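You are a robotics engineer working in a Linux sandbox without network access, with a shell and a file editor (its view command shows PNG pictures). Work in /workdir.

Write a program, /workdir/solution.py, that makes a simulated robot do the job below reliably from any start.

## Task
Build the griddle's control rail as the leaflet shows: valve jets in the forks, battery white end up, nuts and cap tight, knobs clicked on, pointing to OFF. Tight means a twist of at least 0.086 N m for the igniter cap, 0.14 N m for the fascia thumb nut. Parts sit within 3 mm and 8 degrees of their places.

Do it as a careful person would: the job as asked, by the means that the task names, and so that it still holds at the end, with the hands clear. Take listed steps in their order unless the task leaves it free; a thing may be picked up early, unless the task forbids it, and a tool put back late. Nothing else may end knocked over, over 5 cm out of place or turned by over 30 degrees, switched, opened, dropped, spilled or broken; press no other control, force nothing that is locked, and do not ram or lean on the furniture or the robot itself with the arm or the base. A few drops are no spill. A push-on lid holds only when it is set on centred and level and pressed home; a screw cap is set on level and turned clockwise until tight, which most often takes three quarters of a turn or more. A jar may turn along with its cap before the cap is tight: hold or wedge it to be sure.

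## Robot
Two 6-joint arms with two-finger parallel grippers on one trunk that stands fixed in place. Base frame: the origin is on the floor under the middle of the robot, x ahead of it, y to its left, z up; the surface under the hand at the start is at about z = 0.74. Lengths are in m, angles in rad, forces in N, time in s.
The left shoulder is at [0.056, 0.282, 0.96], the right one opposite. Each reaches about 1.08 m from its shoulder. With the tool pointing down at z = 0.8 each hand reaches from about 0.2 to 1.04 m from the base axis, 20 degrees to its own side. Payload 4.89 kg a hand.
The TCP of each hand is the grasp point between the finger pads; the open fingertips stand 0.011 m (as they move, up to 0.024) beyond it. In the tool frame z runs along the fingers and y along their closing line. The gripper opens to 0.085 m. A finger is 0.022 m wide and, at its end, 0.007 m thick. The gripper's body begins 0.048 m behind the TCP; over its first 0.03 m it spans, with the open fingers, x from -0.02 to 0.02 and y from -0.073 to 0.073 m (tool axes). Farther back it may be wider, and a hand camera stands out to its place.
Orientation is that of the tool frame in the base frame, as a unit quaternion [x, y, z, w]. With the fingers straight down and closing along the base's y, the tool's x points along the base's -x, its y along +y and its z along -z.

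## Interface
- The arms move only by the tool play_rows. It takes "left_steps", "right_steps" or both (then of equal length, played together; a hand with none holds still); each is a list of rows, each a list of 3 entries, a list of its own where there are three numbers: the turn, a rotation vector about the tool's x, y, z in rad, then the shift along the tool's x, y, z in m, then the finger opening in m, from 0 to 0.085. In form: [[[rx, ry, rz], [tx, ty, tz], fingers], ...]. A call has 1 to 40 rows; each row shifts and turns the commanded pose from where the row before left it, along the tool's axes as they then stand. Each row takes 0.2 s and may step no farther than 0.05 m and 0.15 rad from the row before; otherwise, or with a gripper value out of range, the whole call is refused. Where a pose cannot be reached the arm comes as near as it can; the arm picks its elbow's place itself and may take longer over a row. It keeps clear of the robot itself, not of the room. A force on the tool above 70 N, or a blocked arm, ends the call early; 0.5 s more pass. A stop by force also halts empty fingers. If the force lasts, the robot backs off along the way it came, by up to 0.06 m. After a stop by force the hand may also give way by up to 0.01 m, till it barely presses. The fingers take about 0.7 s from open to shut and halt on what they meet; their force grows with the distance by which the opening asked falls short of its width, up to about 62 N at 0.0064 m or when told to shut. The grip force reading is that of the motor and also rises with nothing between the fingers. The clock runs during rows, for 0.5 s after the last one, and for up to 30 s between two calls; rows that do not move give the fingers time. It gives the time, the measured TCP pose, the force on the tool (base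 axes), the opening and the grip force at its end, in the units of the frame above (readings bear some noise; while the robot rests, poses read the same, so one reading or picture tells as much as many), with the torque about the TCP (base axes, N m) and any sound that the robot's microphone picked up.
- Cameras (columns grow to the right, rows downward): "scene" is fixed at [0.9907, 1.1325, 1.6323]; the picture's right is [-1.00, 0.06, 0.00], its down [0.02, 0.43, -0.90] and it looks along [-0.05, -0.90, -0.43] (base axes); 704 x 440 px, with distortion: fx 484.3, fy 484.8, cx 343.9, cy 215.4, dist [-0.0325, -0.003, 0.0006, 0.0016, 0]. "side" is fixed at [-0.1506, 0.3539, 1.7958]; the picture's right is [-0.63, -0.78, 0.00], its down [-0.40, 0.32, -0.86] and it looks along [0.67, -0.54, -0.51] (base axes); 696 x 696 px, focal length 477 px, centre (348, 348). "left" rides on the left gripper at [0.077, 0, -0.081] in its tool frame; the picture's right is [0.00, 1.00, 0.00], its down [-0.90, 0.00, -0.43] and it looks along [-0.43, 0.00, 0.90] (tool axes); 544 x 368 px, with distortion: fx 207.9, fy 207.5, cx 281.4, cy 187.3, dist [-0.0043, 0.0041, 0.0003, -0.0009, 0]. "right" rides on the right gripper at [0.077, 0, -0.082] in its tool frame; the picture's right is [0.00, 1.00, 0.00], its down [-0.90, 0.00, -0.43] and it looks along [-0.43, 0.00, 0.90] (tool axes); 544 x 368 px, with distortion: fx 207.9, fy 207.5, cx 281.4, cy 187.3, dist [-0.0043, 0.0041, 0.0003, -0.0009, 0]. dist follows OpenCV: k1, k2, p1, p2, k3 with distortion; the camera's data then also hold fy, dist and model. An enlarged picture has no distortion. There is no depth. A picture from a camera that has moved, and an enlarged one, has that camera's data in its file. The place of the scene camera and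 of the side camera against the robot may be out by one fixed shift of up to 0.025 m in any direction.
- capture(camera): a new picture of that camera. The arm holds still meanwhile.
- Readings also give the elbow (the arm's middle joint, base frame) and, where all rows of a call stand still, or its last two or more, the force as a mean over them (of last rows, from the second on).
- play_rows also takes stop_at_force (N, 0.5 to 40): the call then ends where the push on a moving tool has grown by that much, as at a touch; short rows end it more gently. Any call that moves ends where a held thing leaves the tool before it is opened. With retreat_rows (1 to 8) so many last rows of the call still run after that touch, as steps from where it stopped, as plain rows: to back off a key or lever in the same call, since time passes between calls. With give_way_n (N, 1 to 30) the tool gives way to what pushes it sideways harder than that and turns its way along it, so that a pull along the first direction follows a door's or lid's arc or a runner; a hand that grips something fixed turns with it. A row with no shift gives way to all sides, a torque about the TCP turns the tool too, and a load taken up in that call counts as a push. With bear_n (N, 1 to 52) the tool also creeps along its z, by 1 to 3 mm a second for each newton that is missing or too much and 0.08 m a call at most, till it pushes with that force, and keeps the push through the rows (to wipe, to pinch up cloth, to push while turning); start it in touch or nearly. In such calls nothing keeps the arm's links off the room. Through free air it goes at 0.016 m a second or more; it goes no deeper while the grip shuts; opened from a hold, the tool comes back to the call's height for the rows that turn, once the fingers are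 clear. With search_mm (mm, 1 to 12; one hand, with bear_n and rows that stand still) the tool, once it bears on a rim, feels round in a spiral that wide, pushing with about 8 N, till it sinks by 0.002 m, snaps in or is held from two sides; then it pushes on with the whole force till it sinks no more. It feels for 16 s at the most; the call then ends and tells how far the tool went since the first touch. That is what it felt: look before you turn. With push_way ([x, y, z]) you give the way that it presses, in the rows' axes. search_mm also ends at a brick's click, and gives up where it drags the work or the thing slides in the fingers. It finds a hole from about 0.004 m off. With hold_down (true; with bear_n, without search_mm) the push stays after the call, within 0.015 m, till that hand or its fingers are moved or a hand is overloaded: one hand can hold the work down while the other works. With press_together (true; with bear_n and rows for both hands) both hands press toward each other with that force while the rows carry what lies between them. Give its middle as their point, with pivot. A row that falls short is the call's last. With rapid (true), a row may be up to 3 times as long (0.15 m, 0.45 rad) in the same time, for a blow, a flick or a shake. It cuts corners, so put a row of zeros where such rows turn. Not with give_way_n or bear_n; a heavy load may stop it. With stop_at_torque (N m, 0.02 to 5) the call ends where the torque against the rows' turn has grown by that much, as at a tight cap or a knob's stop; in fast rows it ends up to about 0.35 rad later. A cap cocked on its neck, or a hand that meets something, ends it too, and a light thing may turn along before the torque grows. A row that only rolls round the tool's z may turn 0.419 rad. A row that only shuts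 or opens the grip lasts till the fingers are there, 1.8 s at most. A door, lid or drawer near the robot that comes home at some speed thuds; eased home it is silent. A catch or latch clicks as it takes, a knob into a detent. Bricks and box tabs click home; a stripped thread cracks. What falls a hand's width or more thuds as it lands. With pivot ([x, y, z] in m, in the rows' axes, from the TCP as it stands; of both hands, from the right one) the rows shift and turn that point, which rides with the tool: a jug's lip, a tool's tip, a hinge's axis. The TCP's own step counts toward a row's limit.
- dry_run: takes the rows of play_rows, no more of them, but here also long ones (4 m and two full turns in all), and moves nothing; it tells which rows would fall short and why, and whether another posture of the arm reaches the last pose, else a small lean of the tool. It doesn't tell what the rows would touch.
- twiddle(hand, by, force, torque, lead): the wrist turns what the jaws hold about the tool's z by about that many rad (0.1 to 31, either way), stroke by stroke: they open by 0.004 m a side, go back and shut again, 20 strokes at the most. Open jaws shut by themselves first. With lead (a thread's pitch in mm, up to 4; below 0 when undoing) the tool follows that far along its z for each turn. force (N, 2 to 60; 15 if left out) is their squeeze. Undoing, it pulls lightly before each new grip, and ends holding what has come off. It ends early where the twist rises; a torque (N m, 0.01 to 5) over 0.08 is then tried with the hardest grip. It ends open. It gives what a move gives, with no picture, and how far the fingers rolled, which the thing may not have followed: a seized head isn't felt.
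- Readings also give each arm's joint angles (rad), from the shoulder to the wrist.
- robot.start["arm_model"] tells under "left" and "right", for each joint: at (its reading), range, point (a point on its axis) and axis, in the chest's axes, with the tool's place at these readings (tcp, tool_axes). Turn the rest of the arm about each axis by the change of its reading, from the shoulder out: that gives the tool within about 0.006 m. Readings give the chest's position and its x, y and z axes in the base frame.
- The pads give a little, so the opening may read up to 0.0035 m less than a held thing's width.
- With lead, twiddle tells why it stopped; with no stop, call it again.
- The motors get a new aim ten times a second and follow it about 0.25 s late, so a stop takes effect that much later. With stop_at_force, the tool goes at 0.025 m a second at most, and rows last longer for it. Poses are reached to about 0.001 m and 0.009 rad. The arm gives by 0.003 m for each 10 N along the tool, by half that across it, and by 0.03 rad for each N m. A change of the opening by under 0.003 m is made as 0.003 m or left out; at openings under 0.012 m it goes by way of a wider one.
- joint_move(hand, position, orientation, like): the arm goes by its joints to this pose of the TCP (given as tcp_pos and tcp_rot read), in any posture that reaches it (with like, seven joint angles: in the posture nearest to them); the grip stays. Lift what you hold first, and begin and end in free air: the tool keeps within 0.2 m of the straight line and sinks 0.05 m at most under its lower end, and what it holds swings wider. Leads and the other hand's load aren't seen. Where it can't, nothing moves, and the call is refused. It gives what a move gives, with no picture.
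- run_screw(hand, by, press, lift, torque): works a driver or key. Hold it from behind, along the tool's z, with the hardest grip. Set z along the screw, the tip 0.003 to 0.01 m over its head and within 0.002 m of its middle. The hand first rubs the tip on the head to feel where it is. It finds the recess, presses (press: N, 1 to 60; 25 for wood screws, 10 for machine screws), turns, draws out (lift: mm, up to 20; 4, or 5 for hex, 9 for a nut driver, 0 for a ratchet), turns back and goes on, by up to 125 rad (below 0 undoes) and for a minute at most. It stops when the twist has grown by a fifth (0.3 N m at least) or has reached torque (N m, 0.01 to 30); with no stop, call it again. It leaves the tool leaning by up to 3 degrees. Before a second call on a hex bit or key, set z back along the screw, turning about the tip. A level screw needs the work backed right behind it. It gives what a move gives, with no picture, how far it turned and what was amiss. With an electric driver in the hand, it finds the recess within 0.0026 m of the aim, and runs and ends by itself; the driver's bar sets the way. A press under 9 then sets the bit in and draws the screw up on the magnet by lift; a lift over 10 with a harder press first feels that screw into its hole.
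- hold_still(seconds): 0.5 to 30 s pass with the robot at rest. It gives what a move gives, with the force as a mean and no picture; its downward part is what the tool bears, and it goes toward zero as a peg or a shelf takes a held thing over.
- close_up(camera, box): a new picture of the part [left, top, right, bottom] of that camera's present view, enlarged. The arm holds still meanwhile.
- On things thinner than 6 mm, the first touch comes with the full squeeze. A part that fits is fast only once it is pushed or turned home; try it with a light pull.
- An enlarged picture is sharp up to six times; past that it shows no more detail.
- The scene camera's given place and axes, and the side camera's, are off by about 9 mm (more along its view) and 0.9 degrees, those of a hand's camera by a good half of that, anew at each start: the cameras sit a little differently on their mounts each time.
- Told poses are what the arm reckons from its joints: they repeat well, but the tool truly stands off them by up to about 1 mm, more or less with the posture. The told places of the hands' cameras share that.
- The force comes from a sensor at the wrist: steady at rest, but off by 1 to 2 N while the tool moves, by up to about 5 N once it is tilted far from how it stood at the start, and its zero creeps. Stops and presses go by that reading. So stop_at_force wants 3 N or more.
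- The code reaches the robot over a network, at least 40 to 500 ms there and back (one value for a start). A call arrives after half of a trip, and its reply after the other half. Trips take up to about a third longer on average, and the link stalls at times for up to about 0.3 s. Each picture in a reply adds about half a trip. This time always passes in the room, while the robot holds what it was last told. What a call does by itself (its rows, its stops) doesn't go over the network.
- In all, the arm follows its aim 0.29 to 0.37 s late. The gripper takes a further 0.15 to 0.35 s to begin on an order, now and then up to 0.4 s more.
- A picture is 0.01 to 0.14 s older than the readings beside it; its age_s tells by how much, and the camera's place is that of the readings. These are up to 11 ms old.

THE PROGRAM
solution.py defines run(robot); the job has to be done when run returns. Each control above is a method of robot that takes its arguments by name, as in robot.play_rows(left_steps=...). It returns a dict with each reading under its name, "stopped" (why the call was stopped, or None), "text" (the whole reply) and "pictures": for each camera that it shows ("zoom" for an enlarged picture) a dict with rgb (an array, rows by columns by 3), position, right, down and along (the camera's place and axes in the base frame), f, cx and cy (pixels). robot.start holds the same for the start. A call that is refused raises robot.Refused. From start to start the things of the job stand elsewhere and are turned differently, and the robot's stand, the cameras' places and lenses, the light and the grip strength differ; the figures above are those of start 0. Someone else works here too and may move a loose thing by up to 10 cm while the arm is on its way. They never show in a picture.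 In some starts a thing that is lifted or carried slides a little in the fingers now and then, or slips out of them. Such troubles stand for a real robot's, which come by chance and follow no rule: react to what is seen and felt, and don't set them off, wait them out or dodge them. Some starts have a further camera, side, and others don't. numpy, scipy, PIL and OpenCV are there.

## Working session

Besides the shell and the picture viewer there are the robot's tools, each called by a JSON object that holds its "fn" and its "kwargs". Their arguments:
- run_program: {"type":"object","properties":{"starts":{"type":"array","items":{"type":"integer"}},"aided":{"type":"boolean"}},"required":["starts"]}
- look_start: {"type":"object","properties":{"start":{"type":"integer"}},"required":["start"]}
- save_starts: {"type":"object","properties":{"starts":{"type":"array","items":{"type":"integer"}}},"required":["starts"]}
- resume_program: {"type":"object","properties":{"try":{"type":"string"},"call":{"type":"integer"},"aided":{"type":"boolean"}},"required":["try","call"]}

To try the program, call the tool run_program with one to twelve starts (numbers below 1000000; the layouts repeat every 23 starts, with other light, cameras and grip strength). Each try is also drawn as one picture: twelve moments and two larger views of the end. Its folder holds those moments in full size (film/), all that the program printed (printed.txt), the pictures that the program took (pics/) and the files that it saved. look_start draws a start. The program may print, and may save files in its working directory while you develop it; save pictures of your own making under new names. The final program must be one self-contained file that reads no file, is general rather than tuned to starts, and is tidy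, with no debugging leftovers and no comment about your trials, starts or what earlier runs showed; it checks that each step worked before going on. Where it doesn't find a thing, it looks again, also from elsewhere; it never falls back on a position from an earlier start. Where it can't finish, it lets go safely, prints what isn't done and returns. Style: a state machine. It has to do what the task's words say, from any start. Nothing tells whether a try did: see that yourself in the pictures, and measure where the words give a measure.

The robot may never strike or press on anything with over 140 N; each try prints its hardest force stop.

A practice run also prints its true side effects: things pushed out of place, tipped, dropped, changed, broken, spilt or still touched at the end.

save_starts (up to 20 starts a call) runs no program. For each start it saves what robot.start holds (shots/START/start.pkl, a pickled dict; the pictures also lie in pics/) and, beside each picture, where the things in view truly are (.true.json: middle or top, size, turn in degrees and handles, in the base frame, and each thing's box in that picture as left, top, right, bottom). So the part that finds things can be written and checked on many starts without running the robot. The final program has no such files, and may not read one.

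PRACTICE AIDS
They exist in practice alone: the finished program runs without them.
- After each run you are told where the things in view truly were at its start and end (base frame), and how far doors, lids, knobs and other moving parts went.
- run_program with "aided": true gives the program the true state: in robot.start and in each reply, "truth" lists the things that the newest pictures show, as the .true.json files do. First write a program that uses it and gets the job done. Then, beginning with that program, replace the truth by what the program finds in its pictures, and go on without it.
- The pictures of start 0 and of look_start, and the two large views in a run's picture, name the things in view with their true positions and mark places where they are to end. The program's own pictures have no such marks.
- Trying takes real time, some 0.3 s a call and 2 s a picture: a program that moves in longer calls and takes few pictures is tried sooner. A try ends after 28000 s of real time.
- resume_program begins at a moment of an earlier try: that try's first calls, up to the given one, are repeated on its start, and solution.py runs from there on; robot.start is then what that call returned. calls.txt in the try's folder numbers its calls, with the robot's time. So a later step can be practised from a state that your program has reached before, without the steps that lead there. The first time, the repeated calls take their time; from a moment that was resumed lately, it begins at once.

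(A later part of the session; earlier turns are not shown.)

```bash
cd /workdir; cat dev/src/50_search.py dev/src/55_grips.py
```

```text
# --------------------------------------------------------------------------
# Finding loose parts
# --------------------------------------------------------------------------

PART_MATERIALS = ("brass", "black", "red", "brown", "green", "white", "steel", "sage")
GOOD_SCORE, FAIR_SCORE = 0.6, 0.45


@dataclass
class Seed:
    """A patch of a picture that nothing known explains."""
    point: np.ndarray
    kinds: list
    promise: float


class Chart:
    """A view on a coarse grid: the evidence for each material, and for edges in each direction."""

    PITCH, DIRECTIONS, BORDER = 1.4 * MM, 6, 70

    def __init__(self, view, bench, bodies):
        self.view, self.bench = view, bench
        distance = np.linalg.norm(view.on_level((view.size - 1) / 2, bench.level + 0.015) - view.eye)
        self.zoom = min(1.0, distance / (view.focal * self.PITCH))
        self.size = np.round(view.size * self.zoom).astype(int)
        colours = colours_of(cv2.resize(view.balanced(), self.size, interpolation=cv2.INTER_AREA))
        self.alike = likeness(colours)
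        pixels = (np.dstack(np.meshgrid(*map(np.arange, self.size))) + 0.5) / self.zoom - 0.5
        places = view.on_level(pixels, bench.level)
        self.off_table = ~bench.on_table(view.on_level(pixels, bench.level - BOARD_HEIGHT), -2 * MM)
        self.ground = np.maximum(np.where(bench.on_board(places, 6 * MM), self.alike[MATERIALS.index("mat")], -3),
                                 np.where(bench.on_board(places, -5 * MM), -3, self.alike[MATERIALS.index("wood")]))
        lightness = colours[..., 2]
        self.sharp = (np.hypot(*np.gradient(lightness)) > 0.04) & bench.on_board(places, -4 * MM)
        bends = [4 * ndimage.gaussian_filter(lightness, 2, order) for order in ((2, 0), (0, 2), (1, 1))]
        self.pitted = (bends[0] + bends[1]) / 2 - np.hypot((bends[0] - bends[1]) / 2, bends[2]) > 0.05
        self.pitted &= bench.on_board(places, -4 * MM)
        self.hidden = cv2.dilate(view.outlines(view.blockers, self.zoom), disc(2)) > 0
        self.explain(bodies)

    def explain(self, bodies):
        """Takes the given shapes as known."""
        self.known = (cv2.dilate(self.view.outlines(bodies, self.zoom), disc(2.4)) > 0) | self.off_table
        best = self.alike[[MATERIALS.index(name) for name in PART_MATERIALS]].max(axis=0)
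        evidence = np.clip(np.minimum(self.alike - self.ground, self.alike - best + 2.5) / 2, -1, 1)
        self.evidence = (np.where(self.known, np.minimum(evidence, 0.2), evidence) * ~self.hidden).astype(np.float32)
        unknown = ~self.known & ~self.hidden
        rough = cv2.morphologyEx((self.sharp & unknown).astype(np.uint8), cv2.MORPH_CLOSE, disc(3)) > 0
        pits = cv2.dilate((self.pitted & unknown).astype(np.uint8), disc(6)) > 0
        self.odd = ((best > self.ground + 1.5) | rough | pits) & unknown
        self.__dict__.pop("layers", None)

    def seeds(self):
        patches, count = ndimage.label(cv2.morphologyEx(self.odd.astype(np.uint8), cv2.MORPH_OPEN, disc(2)))
        seeds = []
        for patch in range(1, count + 1):
            rows, columns = np.nonzero(patches == patch)
            pixel = (np.array([columns.mean(), rows.mean()]) + 0.5) / self.zoom - 0.5
            point = self.view.on_level(pixel, self.bench.level + 0.012)
            area = len(rows) * (np.linalg.norm(point - self.view.eye) / (self.view.focal * self.zoom * MM)) ** 2
            shares = dict(zip(MATERIALS, (self.evidence[:, rows, columns] > 0.6).mean(axis=1)))
            if area < 1300 and sum(shares[name] for name in ("brass", "black", "red", "brown", "green")) < 0.25:
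                standing = pose(None, (point[0], point[1], self.bench.ground(point)))
                shares["steel"] += 2.5 * max(self.match(NUT, standing, 8).max(), 0.05)
            ranks = {kind: sum(shares[name] for name in kind.telltales) for kind in KINDS.values()}
            kinds = sorted((kind for kind in ranks if ranks[kind] > 0.12), key=ranks.get, reverse=True)
            if kinds and area > 45:
                seeds.append(Seed(point, kinds, min(area / 400, 1, 3000 / area) * min(0.1 + ranks[kinds[0]], 1)))
        return seeds

    def layers(self):
        tones = cv2.resize(self.view.tones, 2 * self.size, interpolation=cv2.INTER_AREA)
        across, down = (cv2.Sobel(tones, cv2.CV_32F, *order, scale=0.125) for order in ((1, 0), (0, 1)))
        doubled = np.mean((across + 1j * down) ** 2, axis=2)
        slope = np.sqrt(np.abs(doubled))
        strength = slope ** 2 / (slope ** 2 + 0.045 ** 2)
        edges = []
        for direction in np.arange(self.DIRECTIONS) * np.pi / self.DIRECTIONS:
            layer = strength * np.maximum(0, np.cos(np.angle(doubled) - 2 * direction)) ** 2
            layer = cv2.GaussianBlur(cv2.resize(layer.astype(np.float32), self.size, interpolation=cv2.INTER_AREA),
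                                     (0, 0), 0.7)
            edges.append((layer - 0.7 * cv2.blur(layer, (13, 13))) * np.where(self.known, 0.4, 1) * ~self.hidden)
        layers = np.concatenate([edges, self.evidence]).astype(np.float32)
        return np.pad(layers, ((0, 0), (self.BORDER,) * 2, (self.BORDER,) * 2))

    def match(self, shape, frame, half):
        """How well a shape at a pose matches, for each shift of it in the chart by up to half."""
        edges, faces = shape.aspect(carry(inverse(frame), self.view.eye))
        points = np.vstack([shape.edge_points[edges], shape.face_points[faces],
                            shape.edge_points[edges] + MM * shape.tangents[edges]])
        pixels = (self.view.project(carry(frame, points))[0] + 0.5) * self.zoom - 0.5
        count = len(edges) + len(faces)
        runs = pixels[count:] - pixels[:len(edges)]
        directions = np.round(np.arctan2(-runs[:, 0], runs[:, 1]) / np.pi * self.DIRECTIONS) % self.DIRECTIONS
        layers = np.concatenate([directions.astype(int), self.DIRECTIONS + shape.face_materials[faces]])
        windows = np.lib.stride_tricks.sliding_window_view(self.layers, (2 * half + 1,) * 2, axis=(1, 2))
        corners = np.clip(np.round(pixels[:count]).astype(int) + self.BORDER - half, 0,
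                          np.array(windows.shape[2:0:-1]) - 1)
        patches = windows[layers, corners[:, 1], corners[:, 0]]
        return patches[:len(edges)].mean(axis=0) + 0.3 * patches[len(edges):].mean(axis=0)

    def colour_support(self, shape, frame):
        """How well the colours bear a shape out, less what looks like more of it just outside its outline."""
        faces = shape.seen_faces(carry(inverse(frame), self.view.eye))
        pixels = (self.view.project(carry(frame, shape.face_points[faces]))[0] + 0.5) * self.zoom
        columns, rows = np.clip(pixels.astype(int), 0, self.size - 1).T
        materials = shape.face_materials[faces]
        inside = np.minimum(self.evidence[materials, rows, columns] + 0.4, 1).mean()
        outline = self.view.outlines([(shape, frame)], self.zoom)
        ring = cv2.dilate(outline, disc(3)) > cv2.dilate(outline, disc(1))
        spill = np.any(self.evidence[np.unique(materials)][:, ring] > 0.6, axis=0).mean() if ring.any() else 1.0
        return float(inside - 1.5 * spill)


def orientations(kind, upright):
    """The orientations to try: standing only, or all the others."""
    step = np.radians(10 if upright else 18)
    spins = [turn(Z, angle) for angle in np.arange(0, kind.period - 0.01, step)] or [np.eye(3)]
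    if upright:
        return spins
    axes = np.vstack([sphere_points(150 if kind.period else 400), circle_points(24), -Z])
    return [swing(Z, axis) @ spin for axis in axes for spin in spins]


def likely_poses(shape, rotations, charts, point, span, lows, most):
    """The best few poses of a shape near a point, with its lowest corner at one of the given levels."""
    across = np.arange(-span, span + MM, 1.5 * MM)
    heights = np.arange(min(lows), max(lows) + shape.radius + 2 * MM, 2 * MM)
    centres = np.stack(np.meshgrid(heights, point[0] + across, point[1] + across, indexing="ij"), -1)[..., [1, 2, 0]]
    middle = np.array([point[0], point[1], np.mean(lows) + 0.6 * shape.radius])
    lookups = []
    for chart in charts:
        shifts = np.round((chart.view.project(centres)[0] - chart.view.project(middle)[0]) * chart.zoom).astype(int)
        half = min(np.abs(shifts).max(), 40)
        columns, rows = np.moveaxis(np.clip(shifts + half, 0, 2 * half), -1, 0)
        lookups.append((chart, half, rows * (2 * half + 1) + columns))
    found = []
    for rotation in rotations:
        rise = -np.min((shape.corners - shape.centre) @ rotation[2])
        floors = np.unique(np.round((np.array(lows) + rise - heights[0]) / (2 * MM)).astype(int))
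        frame = pose(rotation, middle - rotation @ shape.centre)
        total = sum(chart.match(shape, frame, half).ravel()[index[floors]] for chart, half, index in lookups)
        found.append((total.max(), shifted(frame, centres[floors].reshape(-1, 3)[total.argmax()] - middle)))
    chosen = []
    for _, frame in sorted(found, key=lambda entry: -entry[0]):
        if all(np.trace(frame[:3, :3].T @ other[:3, :3]) < 2.85 for other in chosen):
            chosen.append(frame)
            if len(chosen) == most:
                break
    return chosen


def verdict(part, charts, bench, others):
    """A score for a part at its pose: about 0.7 for a true one."""
    shape, frame = part.body
    edges = edge_support(shape, frame, [chart.view for chart in charts], others)
    colours = np.mean([chart.colour_support(shape, frame) for chart in charts])
    clearance = bench.clearance(shape, frame)
    points = carry(frame, shape.face_points[::5])
    overlap = -min([clearance] + [other.depths(carry(inverse(place), points)).min() for other, place in others
                                  if np.linalg.norm(carry(place, other.centre) - part.centre) < other.radius + shape.radius])
    return edges + 0.3 * (min(colours, 0.6) - 0.6) - 40 * max(overlap - 0.002, 0) - 5 * max(clearance - 0.003, 0)


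def settled(kind, guess, charts, bench, others, reaches=(4, 3, 2, 1.3, 0.8, 0.6)):
    """The part fitted to the charts' views. One that nearly stands on a level is set down flat."""
    shape, views = kind.shape, [chart.view for chart in charts]
    part = Part(kind, fit(shape, guess, views, FREE, reaches, others=others))
    part.score = verdict(part, charts, bench, others)
    if abs(part.frame[2, 2]) > np.cos(0.14):
        frame = pose(swing(part.frame[:3, 2], Z * np.sign(part.frame[2, 2])) @ part.frame[:3, :3])
        frame = shifted(frame, part.centre - carry(frame, shape.centre))
        frame = shifted(frame, -bench.clearance(shape, frame) * Z)
        flat = Part(kind, fit(shape, frame, views, slack(1e-4, 0.3, 0.01, 0.0007), (1.5, 1, 0.6), np.eye(3), others))
        flat.score = verdict(flat, charts, bench, others) + 0.02
        if flat.score > part.score - 0.03:
            return flat
    return part


def identify(kinds, point, charts, bench, others, least_score, span=0.024):
    """The part that best explains the charts near a point, or None."""
    around = point + (span + 0.02) * np.vstack([circle_points(8), np.zeros(3)])
    grounds = bench.ground(around)
    near = [(shape, frame) for shape, frame in others
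            if shape.depths(carry(inverse(frame), point[None]))[0] < span + 0.05]
    best = None
    for upright in (True, False):
        lows = np.unique(grounds) if upright else np.arange(grounds.min(), grounds.max() + MM, 4 * MM)
        for kind in kinds:
            for guess in likely_poses(kind.shape, orientations(kind, upright), charts, point, span, lows,
                                      3 if upright else 10):
                part = settled(kind, guess, charts, bench, near)
                if best is None or part.score > best.score:
                    best = part
        if best is not None and best.score > GOOD_SCORE:
            break
    return best if best is not None and best.score > least_score else None


def right_way_round(frame, views):
    """The fascia's pose or its reverse, whichever has the red HI marks toward +y and IGNITE toward -x."""
    patch = np.array([(x, y, 0) for x in np.arange(-3, 3.1, 0.5) for y in np.arange(-3, 3.1, 0.5)])
    marks = [(patch + (0, y + 20.5, 10.8), patch + (0, y - 20.5, 10.8), 0) for y in SOCKETS]
    marks.append((patch * (0.7, 3.5, 1) + (-21, 0, 10.8), patch * (0.7, 3.5, 1) + (21, 0, 10.8), 1))
    lead = 0.0
    for view in views:
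        colours = colours_of(view.balanced())
        for *places, channel in marks:
            places = [carry(frame, place * MM) for place in places]
            if all(view.shows(place).all() for place in places):
                here, opposite = (View.sample(colours, view.project(place)[0])[:, channel].mean() for place in places)
                lead += here - opposite
    return frame if lead > 0 else frame @ pose(turn(Z, np.pi))


def find_fascia(views, bench, heights, others):
    """The fascia, with its face at about one of those heights over the board, or None.

    It is found by its long green face with the four pale dials.
    """
    def pattern(x, y):
        spans = (-29, 29), (-215, 215)
        return 1.5 * (within(x, y, spans) & (off_sockets(x, y) > 0.028)) - 0.5 * within(x, y, spans, 0.016)

    sage, green, found = MATERIALS.index("sage"), [], []
    for view in views:
        alike = likeness(colours_of(cv2.pyrDown(view.balanced())))
        green.append(np.clip(alike[sage] - np.delete(alike, sage, 0).max(axis=0) + 0.5, 0, 1))
    for height in heights:
        grid = Grid(shifted(bench.board, height * Z), (-0.3, 0.32), (-0.8, 0.75), 0.004)
        found.append(grid.best_fit(grid.mosaic(views, green), pattern, 0.24, np.radians(np.arange(-90, 90, 1.5))))
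    trace("fascia matches", [round(match, 2) for match, _ in found])  #dev
    fits = [fit(FASCIA, shifted(frame, (drop - FASCIA_TOP) * Z) @ pose(turn(Y, roll)), views,
                slack(0.1, 0.05, 0.01, 0.004), (8, 6, 4, 3, 2, 1.5, 1), others=others)
            for match, frame in found if match > 0.15
            for drop, roll in ((0.005, 0), (-0.007, 0), (0, 0.2), (0, -0.2))]
    best = max((Part(KINDS["fascia"], frame, edge_support(FASCIA, frame, views, others)) for frame in fits),
               key=lambda part: part.score, default=None)
    if best is None or best.score < 0.35:
        return None
    best.frame = right_way_round(best.frame, views)
    return best


def still_there(part, charts, bench):
    """Whether the charts that show a part's place still show the part."""
    shape, frame = part.body
    others = bench.bodies(without=[part])
    points = carry(frame, shape.face_points[::7])
    charts = [chart for chart in charts if chart.view.shows(points, others=others).mean() > 0.3]
    if not charts:
        return True
    views = [chart.view for chart in charts]
    found = Part(part.kind, fit(shape, frame, views, slack(0.01, 0.03, 0.002, 0.001), (2, 1.5, 1), np.eye(3), others))
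    trace("still there", describe(part), verdict(found, charts, bench, others))  #dev
    return verdict(found, charts, bench, others) > FAIR_SCORE


def track_assembly(bench, views, point, freedom, reaches, others=()):
    """Follows the rail, with what is on it, to where the views show it. Returns its motion."""
    motion = displacement(bench.assembly(), pose(None, point), views, freedom, reaches, others)
    support = joint_support(moved(bench.assembly(), motion), views, others)
    trace("track", round(support, 2), tw(pose(None, point), motion @ pose(None, point)))  #dev
    if support < 0.48:
        raise Setback("the rail is not where it was")
    bench.move_assembly(motion)
    return motion


def find_assembly(bench, views):
    """Finds the rail in views of the whole bench, wherever it may have got to."""
    freedom, reaches = slack(1e-4, 0.03, 0.01, 0.001), (9, 6, 4, 3, 2, 1.3, 1)
    try:
        track_assembly(bench, views, bench.rail[:3, 3], freedom, reaches)
    except Setback:
        cover = next((part for part in bench.fitted if part.kind.name == "fascia"), None)
        if cover is None:
            bench.move_assembly(find_bar(views, bench.board) @ inverse(bench.rail))
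        elif found := find_fascia(views, bench, [cover.frame[2, 3] + FASCIA_TOP - bench.level], []):
            bench.move_assembly(found.frame @ inverse(cover.frame))
        track_assembly(bench, views, bench.rail[:3, 3], freedom, reaches)

# --------------------------------------------------------------------------
# Grips, and the room they need
# --------------------------------------------------------------------------

PAD_HALF_WIDTH, PAD_LENGTH, PALM_DEPTH = 11 * MM, 38 * MM, 66 * MM
STANDOFF = 65 * MM
KNUCKLE = Shape(Solid(0.068 * sphere_points(40), "other", False), spacing=20)


@dataclass(frozen=True, eq=False)
class Grip:
    """The tool's pose in a part's frame, the width held, and the length over which the pads bear."""
    tool: np.ndarray
    width: float
    bearing: float

    def spun(self, angle):
        return Grip(pose(turn(Z, angle)) @ self.tool, self.width, self.bearing)


def grip_on(shape, azimuth, tilt, height, bite, aside=0.0):
    """The grip whose fingertips reach by bite past a point on the part's axis, or None if it would not hold."""
    rotation = turn(Z, azimuth) @ TOOL_DOWN @ turn(Y, tilt)
    x, y, z = ((shape.face_points - height * Z) @ rotation + [aside, 0, -bite]).T
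    between = (np.abs(x) < PAD_HALF_WIDTH + MM) & (z < MM)
    if not between.any() or z.min() < -PALM_DEPTH:
        return None
    edges = y[between].min(), y[between].max()
    on_pad = (np.abs(x) < PAD_HALF_WIDTH - 1.5 * MM) & (z < -1.5 * MM) & (z > -PAD_LENGTH)
    facing = shape.face_normals @ rotation[:, 1]
    contacts = [np.column_stack([x, z])[on_pad & (np.abs(y - edge) < 0.35 * MM) & (side * facing > 0.96)]
                for side, edge in zip((-1, 1), edges)]
    if min(map(len, contacts)) < 3 or np.linalg.norm(contacts[0].mean(axis=0) - contacts[1].mean(axis=0)) > 3 * MM:
        return None
    width = edges[1] - edges[0]
    origin = height * Z + rotation @ [-aside, np.mean(edges), bite - fingertip(width)]
    return Grip(pose(rotation, origin), width, min(np.linalg.norm(np.ptp(c, axis=0)) for c in contacts))


def spins(kind):
    """The turns about its axis under which a part stays the same."""
    return np.arange(0, 2 * np.pi - 0.01, kind.period or np.pi / 12)


@functools.cache
def fitting_grips(kind):
    """The grips from above with which a part can be put in its place."""
    grips = [grip_on(kind.shape, azimuth, lean, height * MM + PAD_HALF_WIDTH * abs(np.sin(lean)), 0)
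             for height, azimuth, lean in itertools.product(kind.fingertips, kind.azimuths, kind.leans)]
    return [grip.spun(angle) for grip in grips for angle in spins(kind)]


@functools.cache
def all_grips(kind):
    """Grips from every side, for turning a part over or bringing it nearer, and their poses as one array."""
    top = kind.shape.corners[:, 2].max()
    grips = []
    for azimuth in np.arange(0, kind.period - 0.01, np.pi / 12) if kind.period else [0.0]:
        for tilt in np.radians(np.arange(-180, 180, 15)):
            for height, bite, aside in itertools.product((0.3, 0.5, 0.7), (0.5, 3.5, 7, 12), (-5.5, 0, 5.5)):
                grip = grip_on(kind.shape, azimuth, tilt, height * top, bite * MM, aside * MM)
                if grip and grip.bearing > 4.5 * MM:
                    grips.append(grip)
    grips = fitting_grips(kind) + [grip.spun(angle) for grip in grips for angle in spins(kind)]
    return grips, np.array([grip.tool for grip in grips])


class Room:
    """The free space over the bench. The leaflet leans back from just behind the board."""

    LEAFLET_FOOT, LEAFLET_SLOPE, LEAFLET_HEIGHT = 0.205, 0.45, 0.27

    def __init__(self, bench, without=()):
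        self.bench = bench
        self.points = np.vstack([carry(frame, np.vstack([shape.face_points, shape.edge_points]))
                                 for shape, frame in bench.bodies(without) if shape is not NAME_PLATE])
        self.points = self.points[np.argsort(self.points[:, 2])]

    def above_ground(self, points):
        """The least distance of points from the table, the board and the leaflet."""
        local = self.bench.local(points)
        leaflet = np.maximum.reduce([self.LEAFLET_FOOT + self.LEAFLET_SLOPE * (local[:, 2] + BOARD_HEIGHT) - local[:, 0],
                                     local[:, 2] - self.LEAFLET_HEIGHT, np.abs(local[:, 1]) - 0.32])
        return float(min(np.min(points[:, 2] - self.bench.ground(points, 2 * MM)), leaflet.min()))

    def off_things(self, shape, frame, enough):
        """The distance of a shape from the things on the bench, up to what is enough."""
        corners = carry(frame, shape.corners)
        near = self.points[np.searchsorted(self.points[:, 2], corners[:, 2].min() - enough):]
        near = near[(near[:, 1] > corners[:, 1].min() - enough) & (near[:, 1] < corners[:, 1].max() + enough)]
        local = carry(inverse(frame), near)
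        local = local[np.all((local > shape.corners.min(axis=0) - enough) & (local < shape.corners.max(axis=0) + enough),
                             axis=1)]
        return float(shape.depths(local).min(initial=enough))

    def spares_wrist(self, arm, tool):
        return all(self.above_ground(knuckle[None]) > KNUCKLE.radius
                   and self.off_things(KNUCKLE, pose(None, knuckle), MM) >= MM
                   for knuckle in arm.kinematics.knuckles(tool))

    def admits(self, arm, tool, width, margin):
        """Whether the gripper can come to a pose, and open and close there about something of that width."""
        shut, opened = gripper_shape(width), gripper_shape(opening_for(width, margin))
        return (self.above_ground(carry(tool, shut.corners)) > 1.2 * MM
                and self.above_ground(carry(tool, opened.corners[opened.corners[:, 2] < 0])) > 3 * MM + margin
                and arm.kinematics.reaches(tool, backed(tool, STANDOFF), shifted(tool, 0.03 * Z))
                and self.spares_wrist(arm, tool)
                and self.off_things(opened, tool, margin) >= margin and self.off_things(shut, tool, MM) >= MM)

    def takes_shut(self, arm, tool, margin):
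        """Whether the gripper, shut and empty, keeps clear of the things and off the ground at a pose."""
        shut = gripper_shape(0)
        return (arm.kinematics.reaches(tool) and self.above_ground(carry(tool, shut.corners)) > 0.5 * MM
                and self.above_ground(carry(tool, shut.corners[shut.corners[:, 2] < 0])) > margin
                and self.off_things(shut, tool, margin) >= margin and self.spares_wrist(arm, tool))

    def passes(self, arm, tool, margin):
        """Whether the hand, with what it holds, keeps clear of everything at a pose."""
        return arm.kinematics.reaches(tool) and self.spares_wrist(arm, tool) and all(
            self.above_ground(carry(frame, shape.corners)) > margin and self.off_things(shape, frame, margin) >= margin
            for shape, frame in arm.bodies(tool))

    def spots(self, radius):
        """Places on one level, no farther off than the rail, with nothing standing within the radius."""
        points = Grid(self.bench.board, (-0.2, 0.02), (-0.6, 0.52), 0.0125).points.reshape(-1, 3)
        level = self.bench.on_board(points, -radius) == self.bench.on_board(points, radius)
        points = points[level & self.bench.on_table(points, -0.055)]
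        points[:, 2] = self.bench.ground(points)
        return points[cKDTree(self.points[::3, :2]).query(points[:, :2])[0] > radius]


def opening_for(width, margin):
    return min(width + 2 * (margin + 1.5 * MM), WIDE_OPEN)


def backed(tool, distance):
    return shifted(tool, -distance * tool[:3, 2])
```

```bash
cd /workdir; cat dev/src/60_arm.py dev/src/65_crew.py dev/src/70_plan.py
```

```text
# --------------------------------------------------------------------------
# Arms
# --------------------------------------------------------------------------

class Arm:
    """One arm with its gripper and camera. It keeps track of the pose last commanded."""

    ROW_SHIFT, ROW_TURN, ROW_ROLL, MOST_ROWS = 0.048, 0.145, 0.4, 40

    def __init__(self, robot, hand):
        self.robot, self.hand = robot, hand
        self.kinematics = Kinematics(robot.start, hand)
        self.reply = robot.start
        self.aim, self.doubt = self.tool, 1.0
        self.opening = min(self.reply[hand + "_opening"], WIDE_OPEN)
        self.camera = Camera(robot.start["pictures"][hand], self.tool)
        self.side = 1 if hand == "left" else -1
        self.held = None  # a part, with its pose in the tool's frame

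    @property
    def tool(self):
        return pose(Rotation.from_quat(self.reply[self.hand + "_tcp_rot"]).as_matrix(),
                    self.reply[self.hand + "_tcp_pos"])

    @property
    def width(self):
        return self.reply[self.hand + "_opening"]

    @property
    def force(self):
        return np.array(self.reply[self.hand + "_ft_force"])

    @property
    def moment(self):
        return np.array(self.reply[self.hand + "_moment"])

    def bodies(self, tool):
        held = [(self.held.kind.shape, tool @ self.held.frame)] if self.held else []
        return [(gripper_shape(self.width if self.held else self.opening), tool)] + held

    def rows(self, path):
        """The rows that lead through poses, which are then taken as commanded."""
        rows = []
        for target in path:
            shift = self.aim[:3, :3].T @ (target[:3, 3] - self.aim[:3, 3])
            rows.append([turn_between(self.aim, target).round(7).tolist(), shift.round(7).tolist(), float(self.opening)])
            self.aim = target
        return {self.hand + "_steps": rows}

    def resync(self, reply):
        """After a call that moved the commanded pose by itself, goes on from the measured one."""
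        self.reply = reply
        self.aim, self.doubt = self.tool, 25.0

    def play(self, path, loaded=False, **options):
        """Runs through poses, one to a row. Returns why it was stopped, or None."""
        for first in range(0, len(path), self.MOST_ROWS):
            self.reply = self.robot.play_rows(**self.rows(path[first:first + self.MOST_ROWS]), **options)
            if self.reply["stopped"] or "bear_n" in options or "give_way_n" in options:
                self.resync(self.reply)
                return self.reply["stopped"]
        if not loaded:
            gain = 1.0 if gap(self.aim, self.tool) > 3 * MM else self.doubt / (self.doubt + 1)
            self.aim = blend(self.aim, self.tool, gain)
            self.doubt = self.doubt * (1 - gain) + 0.02 if gain < 1 else 1.0
        return None

    def _rows_needed(self, start, end, step):
        spin = turn_between(start, end)
        only_roll = gap(start, end) < 1e-9 and np.hypot(spin[0], spin[1]) < 1e-9
        return max(gap(start, end) / step, np.linalg.norm(spin) / (self.ROW_ROLL if only_roll else self.ROW_TURN))

    def line(self, start, end, step=ROW_SHIFT):
        count = max(1, int(np.ceil(self._rows_needed(start, end, step))))
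        return [blend(start, end, (i + 1) / count) for i in range(count)]

    def _resample(self, corners):
        """Evenly spaced rows along a dense chain of poses."""
        costs = np.cumsum([0] + [max(gap(a, b) / self.ROW_SHIFT, np.linalg.norm(turn_between(a, b)) / self.ROW_TURN)
                                 for a, b in zip(corners, corners[1:])])
        marks = np.linspace(0, costs[-1], max(1, int(np.ceil(costs[-1]))) + 1)[1:]
        places = np.interp(marks, costs + 1e-9 * np.arange(len(costs)), np.arange(len(costs)))
        return [blend(corners[min(int(p), len(corners) - 2)], corners[min(int(p), len(corners) - 2) + 1],
                      p - min(int(p), len(corners) - 2)) for p in places[:-1]] + [corners[-1]]

    def sweep(self, start, end):
        """Rows from one pose to another that stay within reach and within the wrist's range."""
        kinematics = self.kinematics
        rolls = kinematics.roll(start), kinematics.roll(end)
        lean = Rotation.from_matrix(swing(start[:3, 2], end[:3, 2])).as_rotvec()
        count = int(max(gap(start, end) / 0.03, abs(rolls[1] - rolls[0]) / 0.15, np.linalg.norm(lean) / 0.15)) + 1
        between = [kinematics.rolled(start[:3, 3] + s * (end[:3, 3] - start[:3, 3]), turn(lean, s) @ start[:3, 2],
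                                     rolls[0] + s * (rolls[1] - rolls[0])) for s in np.arange(1, count) / count]
        return self._resample([start] + between + [end])

    def raised(self, tool, level):
        if tool[2, 3] >= level:
            return tool
        position, _ = self.kinematics.drawn_in(np.array([tool[0, 3], tool[1, 3], level]), tool[:3, 2])
        return pose(tool[:3, :3], position)

    def follow(self, path):
        """Runs through poses in free air."""
        target = path[-1]
        for _ in range(2):
            if self.play(path + [target]):
                raise Setback(f"the {self.hand} arm was stopped on its way: {self.reply['stopped']}")
            if gap(self.tool, target) < 3 * MM:
                return
            path = self.line(self.aim, target)
        raise Setback(f"the {self.hand} arm fell short of its aim")

    def go(self, target, step=ROW_SHIFT):
        self.follow(self.line(self.aim, target, step))

    def go_over(self, target, level):
        """Up to a level, across, and down to the target."""
        corners = [self.aim, self.raised(self.aim, level), self.raised(target, level), target]
        self.follow([row for start, end in zip(corners, corners[1:]) if start is not end
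                     for row in self.sweep(start, end)])

    def touch(self, target, force, step=0.003):
        """Moves straight toward the target until it feels the force. True if it did."""
        return self.play(self.line(self.aim, target, step), stop_at_force=force) is not None

    def bear(self, force, rows=3, **options):
        """Pushes straight down with a steady force."""
        return self.play([self.aim] * rows, bear_n=force, push_way=(-self.aim[2, :3]).round(5).tolist(), **options)

    def set_fingers(self, opening):
        self.opening = float(np.clip(opening, 0, WIDE_OPEN))
        self.play([self.aim], loaded=True)

    def twiddle(self, **options):
        self.resync(self.robot.twiddle(hand=self.hand, **options))
        self.opening = min(self.width, WIDE_OPEN)

    def look(self, *clouds, box=None):
        """An enlarged picture that holds clouds of points, or of a box in the camera's view."""
        if box is None:
            box = self.camera.box_round(self.tool, np.vstack(clouds))
        picture = self.robot.close_up(camera=self.hand, box=box)["pictures"]["zoom"]
        return View(picture, self.camera, self.width)


# --------------------------------------------------------------------------
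# Both arms together: moving about and looking round
# --------------------------------------------------------------------------

TABLE_LEVEL = 0.74
HIGH_LEVEL = TABLE_LEVEL + 0.24
SURVEY_BOX = (0.2, 0.0, 0.83, 0.63)
SURVEY_STATIONS = (0.44, 0.18, -0.12, -0.37, -0.62)
SURVEY_SHIFTS = ((0, 0), (0.03, 0.11), (-0.05, -0.09))
# Distance, heading, slant and lean of the views from which a camera is measured against the rail.
GAUGING_VIEWS = ((0.26, 0, 0.1, 0), (0.16, 0, 0.5, 0), (0.16, 1.5, 0.5, 0), (0.16, -1.5, 0.5, 0),
                 (0.16, -2.4, 0.5, 0), (0.17, -0.9, 0.9, 0.5), (0.17, 0, 1.0, 0.6))


class Crew:
    """The two arms. One works while the other waits out of its way."""

    def __init__(self, robot):
        self.arms = [Arm(robot, hand) for hand in HANDS]
        self.bench = None
        self.surveys = 0

    def other(self, arm):
        return self.arms[arm is self.arms[0]]

    def nearer(self, point):
        return self.arms[int(point[1] < 0)]

    def park(self, arm):
        place = pose(TOOL_DOWN, (0.48, 0.6 * arm.side, 1.05))
        if gap(arm.tool, place) > 0.01:
            arm.go_over(place, HIGH_LEVEL)

    def travel(self, arm, target, alone=True):
        """Moves to the target at the lowest level at which the way is clear."""
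        if alone:
            self.park(self.other(arm))
        room = Room(self.bench)
        for level in np.arange(min(arm.aim[2, 3], target[2, 3]), HIGH_LEVEL + 0.1, 0.02):
            start = arm.raised(arm.aim, level)
            rows = arm.sweep(start, arm.raised(target, level))
            if all(room.passes(arm, blend(a, b, share), 0.014 if a is not start and b is not rows[-1] else 0.006)
                   for share in (0.5, 0.25, 0.75) for a, b in zip([start] + rows, rows)):
                return arm.go_over(target, level)
        raise Setback("there is no clear way for the " + arm.hand + " hand")

    def play_both(self, paths, **options):
        """Runs both hands through their poses together."""
        left, right = (arm.rows(path) for arm, path in zip(self.arms, paths))
        reply = self.arms[0].robot.play_rows(**left, **right, **options)
        for arm in self.arms:
            arm.resync(reply)
        if reply["stopped"]:
            raise Setback("the hands were stopped: " + reply["stopped"])

    def survey(self):
        """Pictures of the whole bench from above, each time from somewhat different places."""
        dx, dy = SURVEY_SHIFTS[self.surveys % len(SURVEY_SHIFTS)]
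        self.surveys += 1
        views = []
        for y in SURVEY_STATIONS:
            arm = self.arms[int(y < 0)]
            tool = arm.camera.tool_for(np.array([0.8 + dx, y + dy, TABLE_LEVEL]), 0.39, -arm.side * np.pi / 2, 0)
            tool[:3, 3] = arm.kinematics.drawn_in(tool[:3, 3], tool[:3, 2])[0]
            arm.opening = WIDE_OPEN
            self.park(self.other(arm))
            arm.go_over(tool, HIGH_LEVEL)
            views.append(arm.look(box=np.round(np.tile(arm.camera.size, 2) * SURVEY_BOX).astype(int).tolist()))
        return views

    def gauge(self, arm, board, rail, survey):
        """Measures a hand's camera against its end of the rail. Returns where that hand finds the board and that end."""
        end, views = (0, 0.16 * arm.side, 0), []
        point = carry(rail, end) + 0.048 * Z
        self.park(self.other(arm))
        for distance, heading, slant, lean in GAUGING_VIEWS:
            tool = arm.raised(arm.camera.tool_for(point, distance, heading * arm.side, slant, lean), rail[2, 3] + 0.13)
            tool[:3, 3] = arm.kinematics.drawn_in(tool[:3, 3], tool[:3, 2])[0]
            if arm.kinematics.reaches(tool):
                arm.go_over(tool, rail[2, 3] + 0.13)
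                views.append(arm.look(ball(point, 0.054)))
        board, rail = calibrate(board, rail, views + [view for view in survey if view.camera is arm.camera],
                                (12, 9, 6, 4, 3, 2, 1.5, 1.2, 1, 0.8, 0.6, 0.6))
        trace("gauge", arm.hand, rail[:3, 3], board[:3, 3], edge_support(RAIL, rail, views), arm.camera.correction[:3, 3])  #dev
        if edge_support(RAIL, rail, views) < 0.57:
            raise Setback("the rail was not seen clearly")
        return board, carry(rail, end)

    def find_bench(self, views):
        """Finds the board and the rail in a survey, and measures both cameras."""
        board = find_board(views, TABLE_LEVEL)
        for arm in self.arms:
            arm.camera.correction = np.eye(4)
            balance(arm.camera, views, board)
        board, rail = calibrate(board, board, views, (16, 12, 9, 6, 4, 3))
        trace("rough", edge_support(RAIL, rail, views))  #dev
        if edge_support(RAIL, rail, views) < 0.4:
            board, rail = calibrate(board, find_bar(views, board), views, (16, 12, 9, 6, 4, 3))
        (board, right), (other, left) = (self.gauge(arm, board, rail, views) for arm in reversed(self.arms))
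        rail = pose(turn(Z, angle_about(Z, Y, left - right)), (left + right) / 2)
        self.bench = Bench(flattened(blend(board, other, 0.5), rail[2, 3]), rail, views)

    def viewpoints(self, arm, point):
        """Poses from which a hand's camera has a clear view of a point, the handiest first."""
        room, to_rail = Room(self.bench), inverse(self.bench.rail)
        for lean, (heading, slant) in itertools.product((0, 0.3, 0.6), (
                (0, 0.35), (-1.3, 0.6), (1.3, 0.6), (0, 0), (-0.6, 0.6), (0.6, 0.6), (-2.3, 0.5), (2.3, 0.5))):
            tool = arm.camera.tool_for(point, 0.21, heading * arm.side, slant + 0.7 * lean, lean)
            tool = shifted(tool, max(0.0, self.bench.level + 0.115 - tool[2, 3]) * Z)
            if room.passes(arm, tool, 0.016) and not RAIL.hides(
                    carry(to_rail, point[None]), carry(to_rail @ tool, arm.camera.mount[:3, 3]))[0]:
                yield tool

    def close_views(self, point, radius, count=2, arm=None):
        """Close views of a place from directions well apart, as they are taken."""
        arm, sights = arm or self.nearer(point), []
        arm.opening = WIDE_OPEN
        for tool in self.viewpoints(arm, point):
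            sight = point - carry(tool, arm.camera.mount[:3, 3])
            if all(angle_between(sight, other) > 0.45 for other in sights):
                sights.append(sight)
                self.travel(arm, tool)
                yield arm.look(ball(point, radius))
                if len(sights) == count:
                    return

    def inspect(self, seed, least_score):
        """Looks closely at a seed, and adds the parts that turn out to be there."""
        bench = self.bench
        charts = [Chart(view, bench, bench.bodies()) for view in self.close_views(seed.point, 0.058)]
        kinds, point = seed.kinds, seed.point
        while charts:
            part = identify(list(filter(bench.missing, kinds)), point, charts, bench, bench.bodies(), least_score)
            trace("inspect", point, [k.name for k in kinds], describe(part))  #dev
            if part is None:
                return
            bench.loose.append(part)
            for chart in charts:
                chart.explain(bench.bodies())
            more = [other for other in charts[0].seeds()
                    if other.promise > 0.5 and np.linalg.norm(other.point - seed.point) < 0.035]
            if not more:
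                return
            kinds, point = more[0].kinds, more[0].point

    def take_stock(self, views, thorough):
        """Drops the parts that are no longer where they were, and looks for all that are missing."""
        bench = self.bench
        charts = [Chart(view, bench, bench.bodies(without=bench.loose)) for view in views]
        bench.loose = [part for part in bench.loose if still_there(part, charts, bench)]
        if bench.missing(KINDS["fascia"]):
            bench.loose += filter(None, [find_fascia(views, bench, (0.006,) + (0.05, 0.09) * thorough, bench.bodies())])
        tried, last = [], self.arms[1].tool[:3, 3]
        while True:
            for chart in charts:
                chart.explain(bench.bodies())
            seeds = [seed for chart in charts for seed in chart.seeds()
                     if seed.promise > (0.1 if thorough else 0.35) and any(map(bench.missing, seed.kinds))
                     and all(np.linalg.norm(seed.point - point) > 0.012 for point in tried)]
            if not seeds:
                return
            seed = max(seeds, key=lambda seed: (
                seed.promise * (1 if bench.missing(seed.kinds[0]) else 0.3)
                + 0.3 * (self.nearer(seed.point) is self.nearer(last)) - np.linalg.norm(seed.point - last) / 2))
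            last = seed.point
            tried.append(last)
            self.inspect(seed, FAIR_SCORE if thorough else GOOD_SCORE)

# --------------------------------------------------------------------------
# Planning how a part gets from where it lies to its place
# --------------------------------------------------------------------------

MARGINS = (4 * MM, 2.5 * MM, 1.2 * MM)
STEEPEST = np.radians(62)
HOVER, EASY_REACH = 22 * MM, 0.89


@dataclass
class Move:
    """One pick and one put: to the part's place, or to a spot from which that is easier."""
    arm: Arm
    part: Part
    grip: Grip
    target: np.ndarray
    margin: float
    final: bool


def lean_of(tool):
    return angle_between(tool[:3, 2], -Z)


def strain(arm, tool):
    """How awkward a pose is: leaning, the wrist rolled far, the camera turned away from the robot."""
    return lean_of(tool) + 0.1 * abs(arm.kinematics.roll(tool)) + 0.1 * tool[0, 0]


class Planner:
    """Plans the next move of one part. With another part given, it only gets out of that one's way."""

    def __init__(self, crew, part, in_way_of=None):
        self.crew, self.part, self.kind, self.in_way_of = crew, part, part.kind, in_way_of
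        self.room = Room(crew.bench, without=[part])
        self.seats = crew.bench.open_seats(part.kind)

    @functools.cache
    def put(self, arm, seat, grip):
        """The easiest of a seat's equal poses at which the arm can put the part with that grip, or None."""
        targets = [self.seats[seat] @ pose(turn(Z, angle)) for angle in spins(self.kind)]
        targets = [target for target in targets if arm.kinematics.reaches(
            target @ grip.tool, shifted(target @ grip.tool, (self.kind.entry + HOVER) * Z))]
        for target in sorted(targets, key=lambda target: strain(arm, target @ grip.tool)):
            if self.room.admits(arm, shifted(target @ grip.tool, self.kind.drop * Z), grip.width, MARGINS[-1]):
                return target
        return None

    def placers(self):
        """The arms that can put the part in a seat."""
        return [arm for arm in self.crew.arms if any(self.put(arm, seat, grip) is not None
                for seat in range(len(self.seats)) for grip in fitting_grips(self.kind))]

    def remoteness(self, point):
        return min((np.linalg.norm((point - arm.kinematics.base)[:2]) for arm in self.placers), default=0)

    def direct(self, frame, margin):
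        """The move from that pose straight to a seat, or None."""
        side = frame[1, 3]
        takes = {arm: sorted((grip for grip in fitting_grips(self.kind) if lean_of(frame @ grip.tool) < STEEPEST
                              and arm.kinematics.reaches(frame @ grip.tool)),
                             key=lambda grip: strain(arm, frame @ grip.tool) - 100 * grip.bearing)
                 for arm in self.placers}
        admitted = functools.cache(lambda arm, grip: self.room.admits(arm, frame @ grip.tool, grip.width, margin))
        for seat in sorted(range(len(self.seats)), key=lambda seat: -abs(self.seats[seat][1, 3] - side)):
            for arm in sorted(takes, key=lambda arm: -arm.side * (side + self.seats[seat][1, 3])):
                for grip in takes[arm]:
                    if self.put(arm, seat, grip) is not None and admitted(arm, grip):
                        return Move(arm, self.part, grip, self.put(arm, seat, grip), margin, True)
        return None

    def rest(self, grip, standing):
        """The pose in which the held part is set down, standing or on its side, before any turn about the vertical."""
        across = grip.tool[:3, 1]
        up = np.cross(across, Z)
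        up *= -np.sign(up @ grip.tool[:3, 2])
        rest = pose(None if standing else np.array([np.cross(across, up), across, up]))
        return shifted(rest, -self.kind.shape.lowest(rest) * Z)

    def firm_grips(self, arm, frame, margin, standing):
        """Grips that the arm can take at that pose, with the rest that each leads to; the best first, one of a sort."""
        grips, tools = all_grips(self.kind)
        now = np.arccos(np.clip(-tools[:, :3, 2] @ frame[2, :3], -1, 1))
        then = np.arccos(np.clip(-tools[:, 2, 2] if standing else np.hypot(tools[:, 0, 2], tools[:, 1, 2]), -1, 1))
        usable = (np.maximum(now, then) < STEEPEST) & (np.abs(tools[:, :3, 1] @ frame[2, :3]) < 0.3)
        costs = np.maximum(now, then) + 0.2 * (now + then) - 60 * np.minimum([grip.bearing for grip in grips], 0.012)
        sorts = set()
        for index in np.flatnonzero(usable)[np.argsort(costs[usable], kind="stable")]:
            grip = grips[index]
            sort = tuple(np.round(grip.tool[:3, ::2], 1).ravel())
            if sort not in sorts and self.room.admits(arm, frame @ grip.tool, grip.width, margin):
                rest = self.rest(grip, standing)
                lacking = 2 * MM - gripper_shape(grip.width).lowest(rest @ grip.tool)
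                if lacking < (3 * MM if self.kind.name == "nut" else 0):
                    sorts.add(sort)
                    yield grip, shifted(rest, max(lacking, 0) * Z)

    def set_downs(self, arm, grip, rest):
        """Poses on free spots at which the held part can be set down, a few to a spot."""
        held = self.part.frame @ grip.tool
        rest = shifted(rest, -carry(rest, self.kind.shape.centre) * [1, 1, 0])
        for spot in self.spots:
            turned = [pose(turn(Z, yaw), spot) @ rest for yaw in np.arange(0, 6.28, np.pi / 6)]
            turned = sorted((frame for frame in turned if arm.kinematics.reaches(frame @ grip.tool)),
                            key=lambda frame: strain(arm, frame @ grip.tool)
                            + 0.1 * np.linalg.norm(turn_between(held, frame @ grip.tool)))
            yield from itertools.islice((frame for frame in turned if self.room.admits(
                arm, frame @ grip.tool, grip.width, MARGINS[0])), 3)

    def spots(self):
        """Free spots, well apart; first those on the way to a seat, in easy reach and far from the table's edge."""
        spots = self.room.spots(self.kind.shape.radius + 0.012)
        if self.in_way_of:
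            spots = spots[self.in_way_of.distances(spots) > 0.1]
        costs = (np.linalg.norm(spots - self.part.centre, axis=1)
                 + np.min([np.linalg.norm(spots - seat[:3, 3], axis=1) for seat in self.seats], axis=0)
                 + 0.1 * ~self.crew.bench.on_board(spots, -0.035)
                 + [self.remoteness(spot) > EASY_REACH for spot in spots])
        chosen = []
        for spot in spots[np.argsort(costs)]:
            if all(np.linalg.norm(spot - other) > 0.024 for other in chosen):
                chosen.append(spot)
        return chosen

    def staged(self, margin, standing, wanted, tries):
        """The move to a spot at which the part stands, or lies on its side, in a way that is wanted."""
        for arm in sorted(self.crew.arms, key=lambda arm: -arm.side * self.part.centre[1]):
            for grip, rest in itertools.islice(self.firm_grips(arm, self.part.frame, margin, standing), 4):
                for target in itertools.islice(self.set_downs(arm, grip, rest), tries):
                    if wanted(target):
                        return Move(arm, self.part, grip, target, margin, False)
        return None

    def can_stand_up(self, frame):
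        """Whether the part, if it lay at that pose, could be stood up in one move."""
        return any(next(self.firm_grips(arm, frame, MARGINS[0], True), None) for arm in self.crew.arms)

    def options(self):
        """Moves, or None where there is no such move, from the best sort to the worst."""
        part = self.part
        if not self.in_way_of:
            yield from (self.direct(part.frame, margin) for margin in MARGINS)
        if self.kind.name == "fascia":
            yield plan_haul(self)
            return
        if part.tilt < 2 * STEEPEST:
            yield from (self.staged(margin, True, lambda frame: self.direct(frame, MARGINS[0]), 18) for margin in MARGINS)
            if part.tilt > 0.1 or self.in_way_of:
                yield from (self.staged(margin, True, lambda frame: True, 1) for margin in MARGINS)
        if part.tilt > 1.4:
            yield from (self.staged(margin, False, self.can_stand_up, 4) for margin in MARGINS)

    def next_move(self):
        return next(filter(None, self.options()), None)


def plan_step(crew, kind):
    """The next move for any loose part of a kind; where all are hemmed in, one that takes a neighbour away."""
    bench = crew.bench
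    parts = sorted((part for part in bench.loose if part.kind is kind), key=lambda part: (part.tilt > 0.1, -part.score))
    for part in parts:
        if move := Planner(crew, part).next_move():
            return move
    for part in parts:
        reach = 0.2 if kind.name == "fascia" else 0.08
        for other in sorted(bench.loose, key=lambda other: part.distances(other.centre[None])[0]):
            if other is not part and other.kind.name != "fascia" and part.distances(other.centre[None])[0] < reach:
                if move := Planner(crew, other, in_way_of=part).next_move():
                    return move
    raise Setback(f"there is no way to take a {kind.name}" if parts else f"no loose {kind.name} is known")
```

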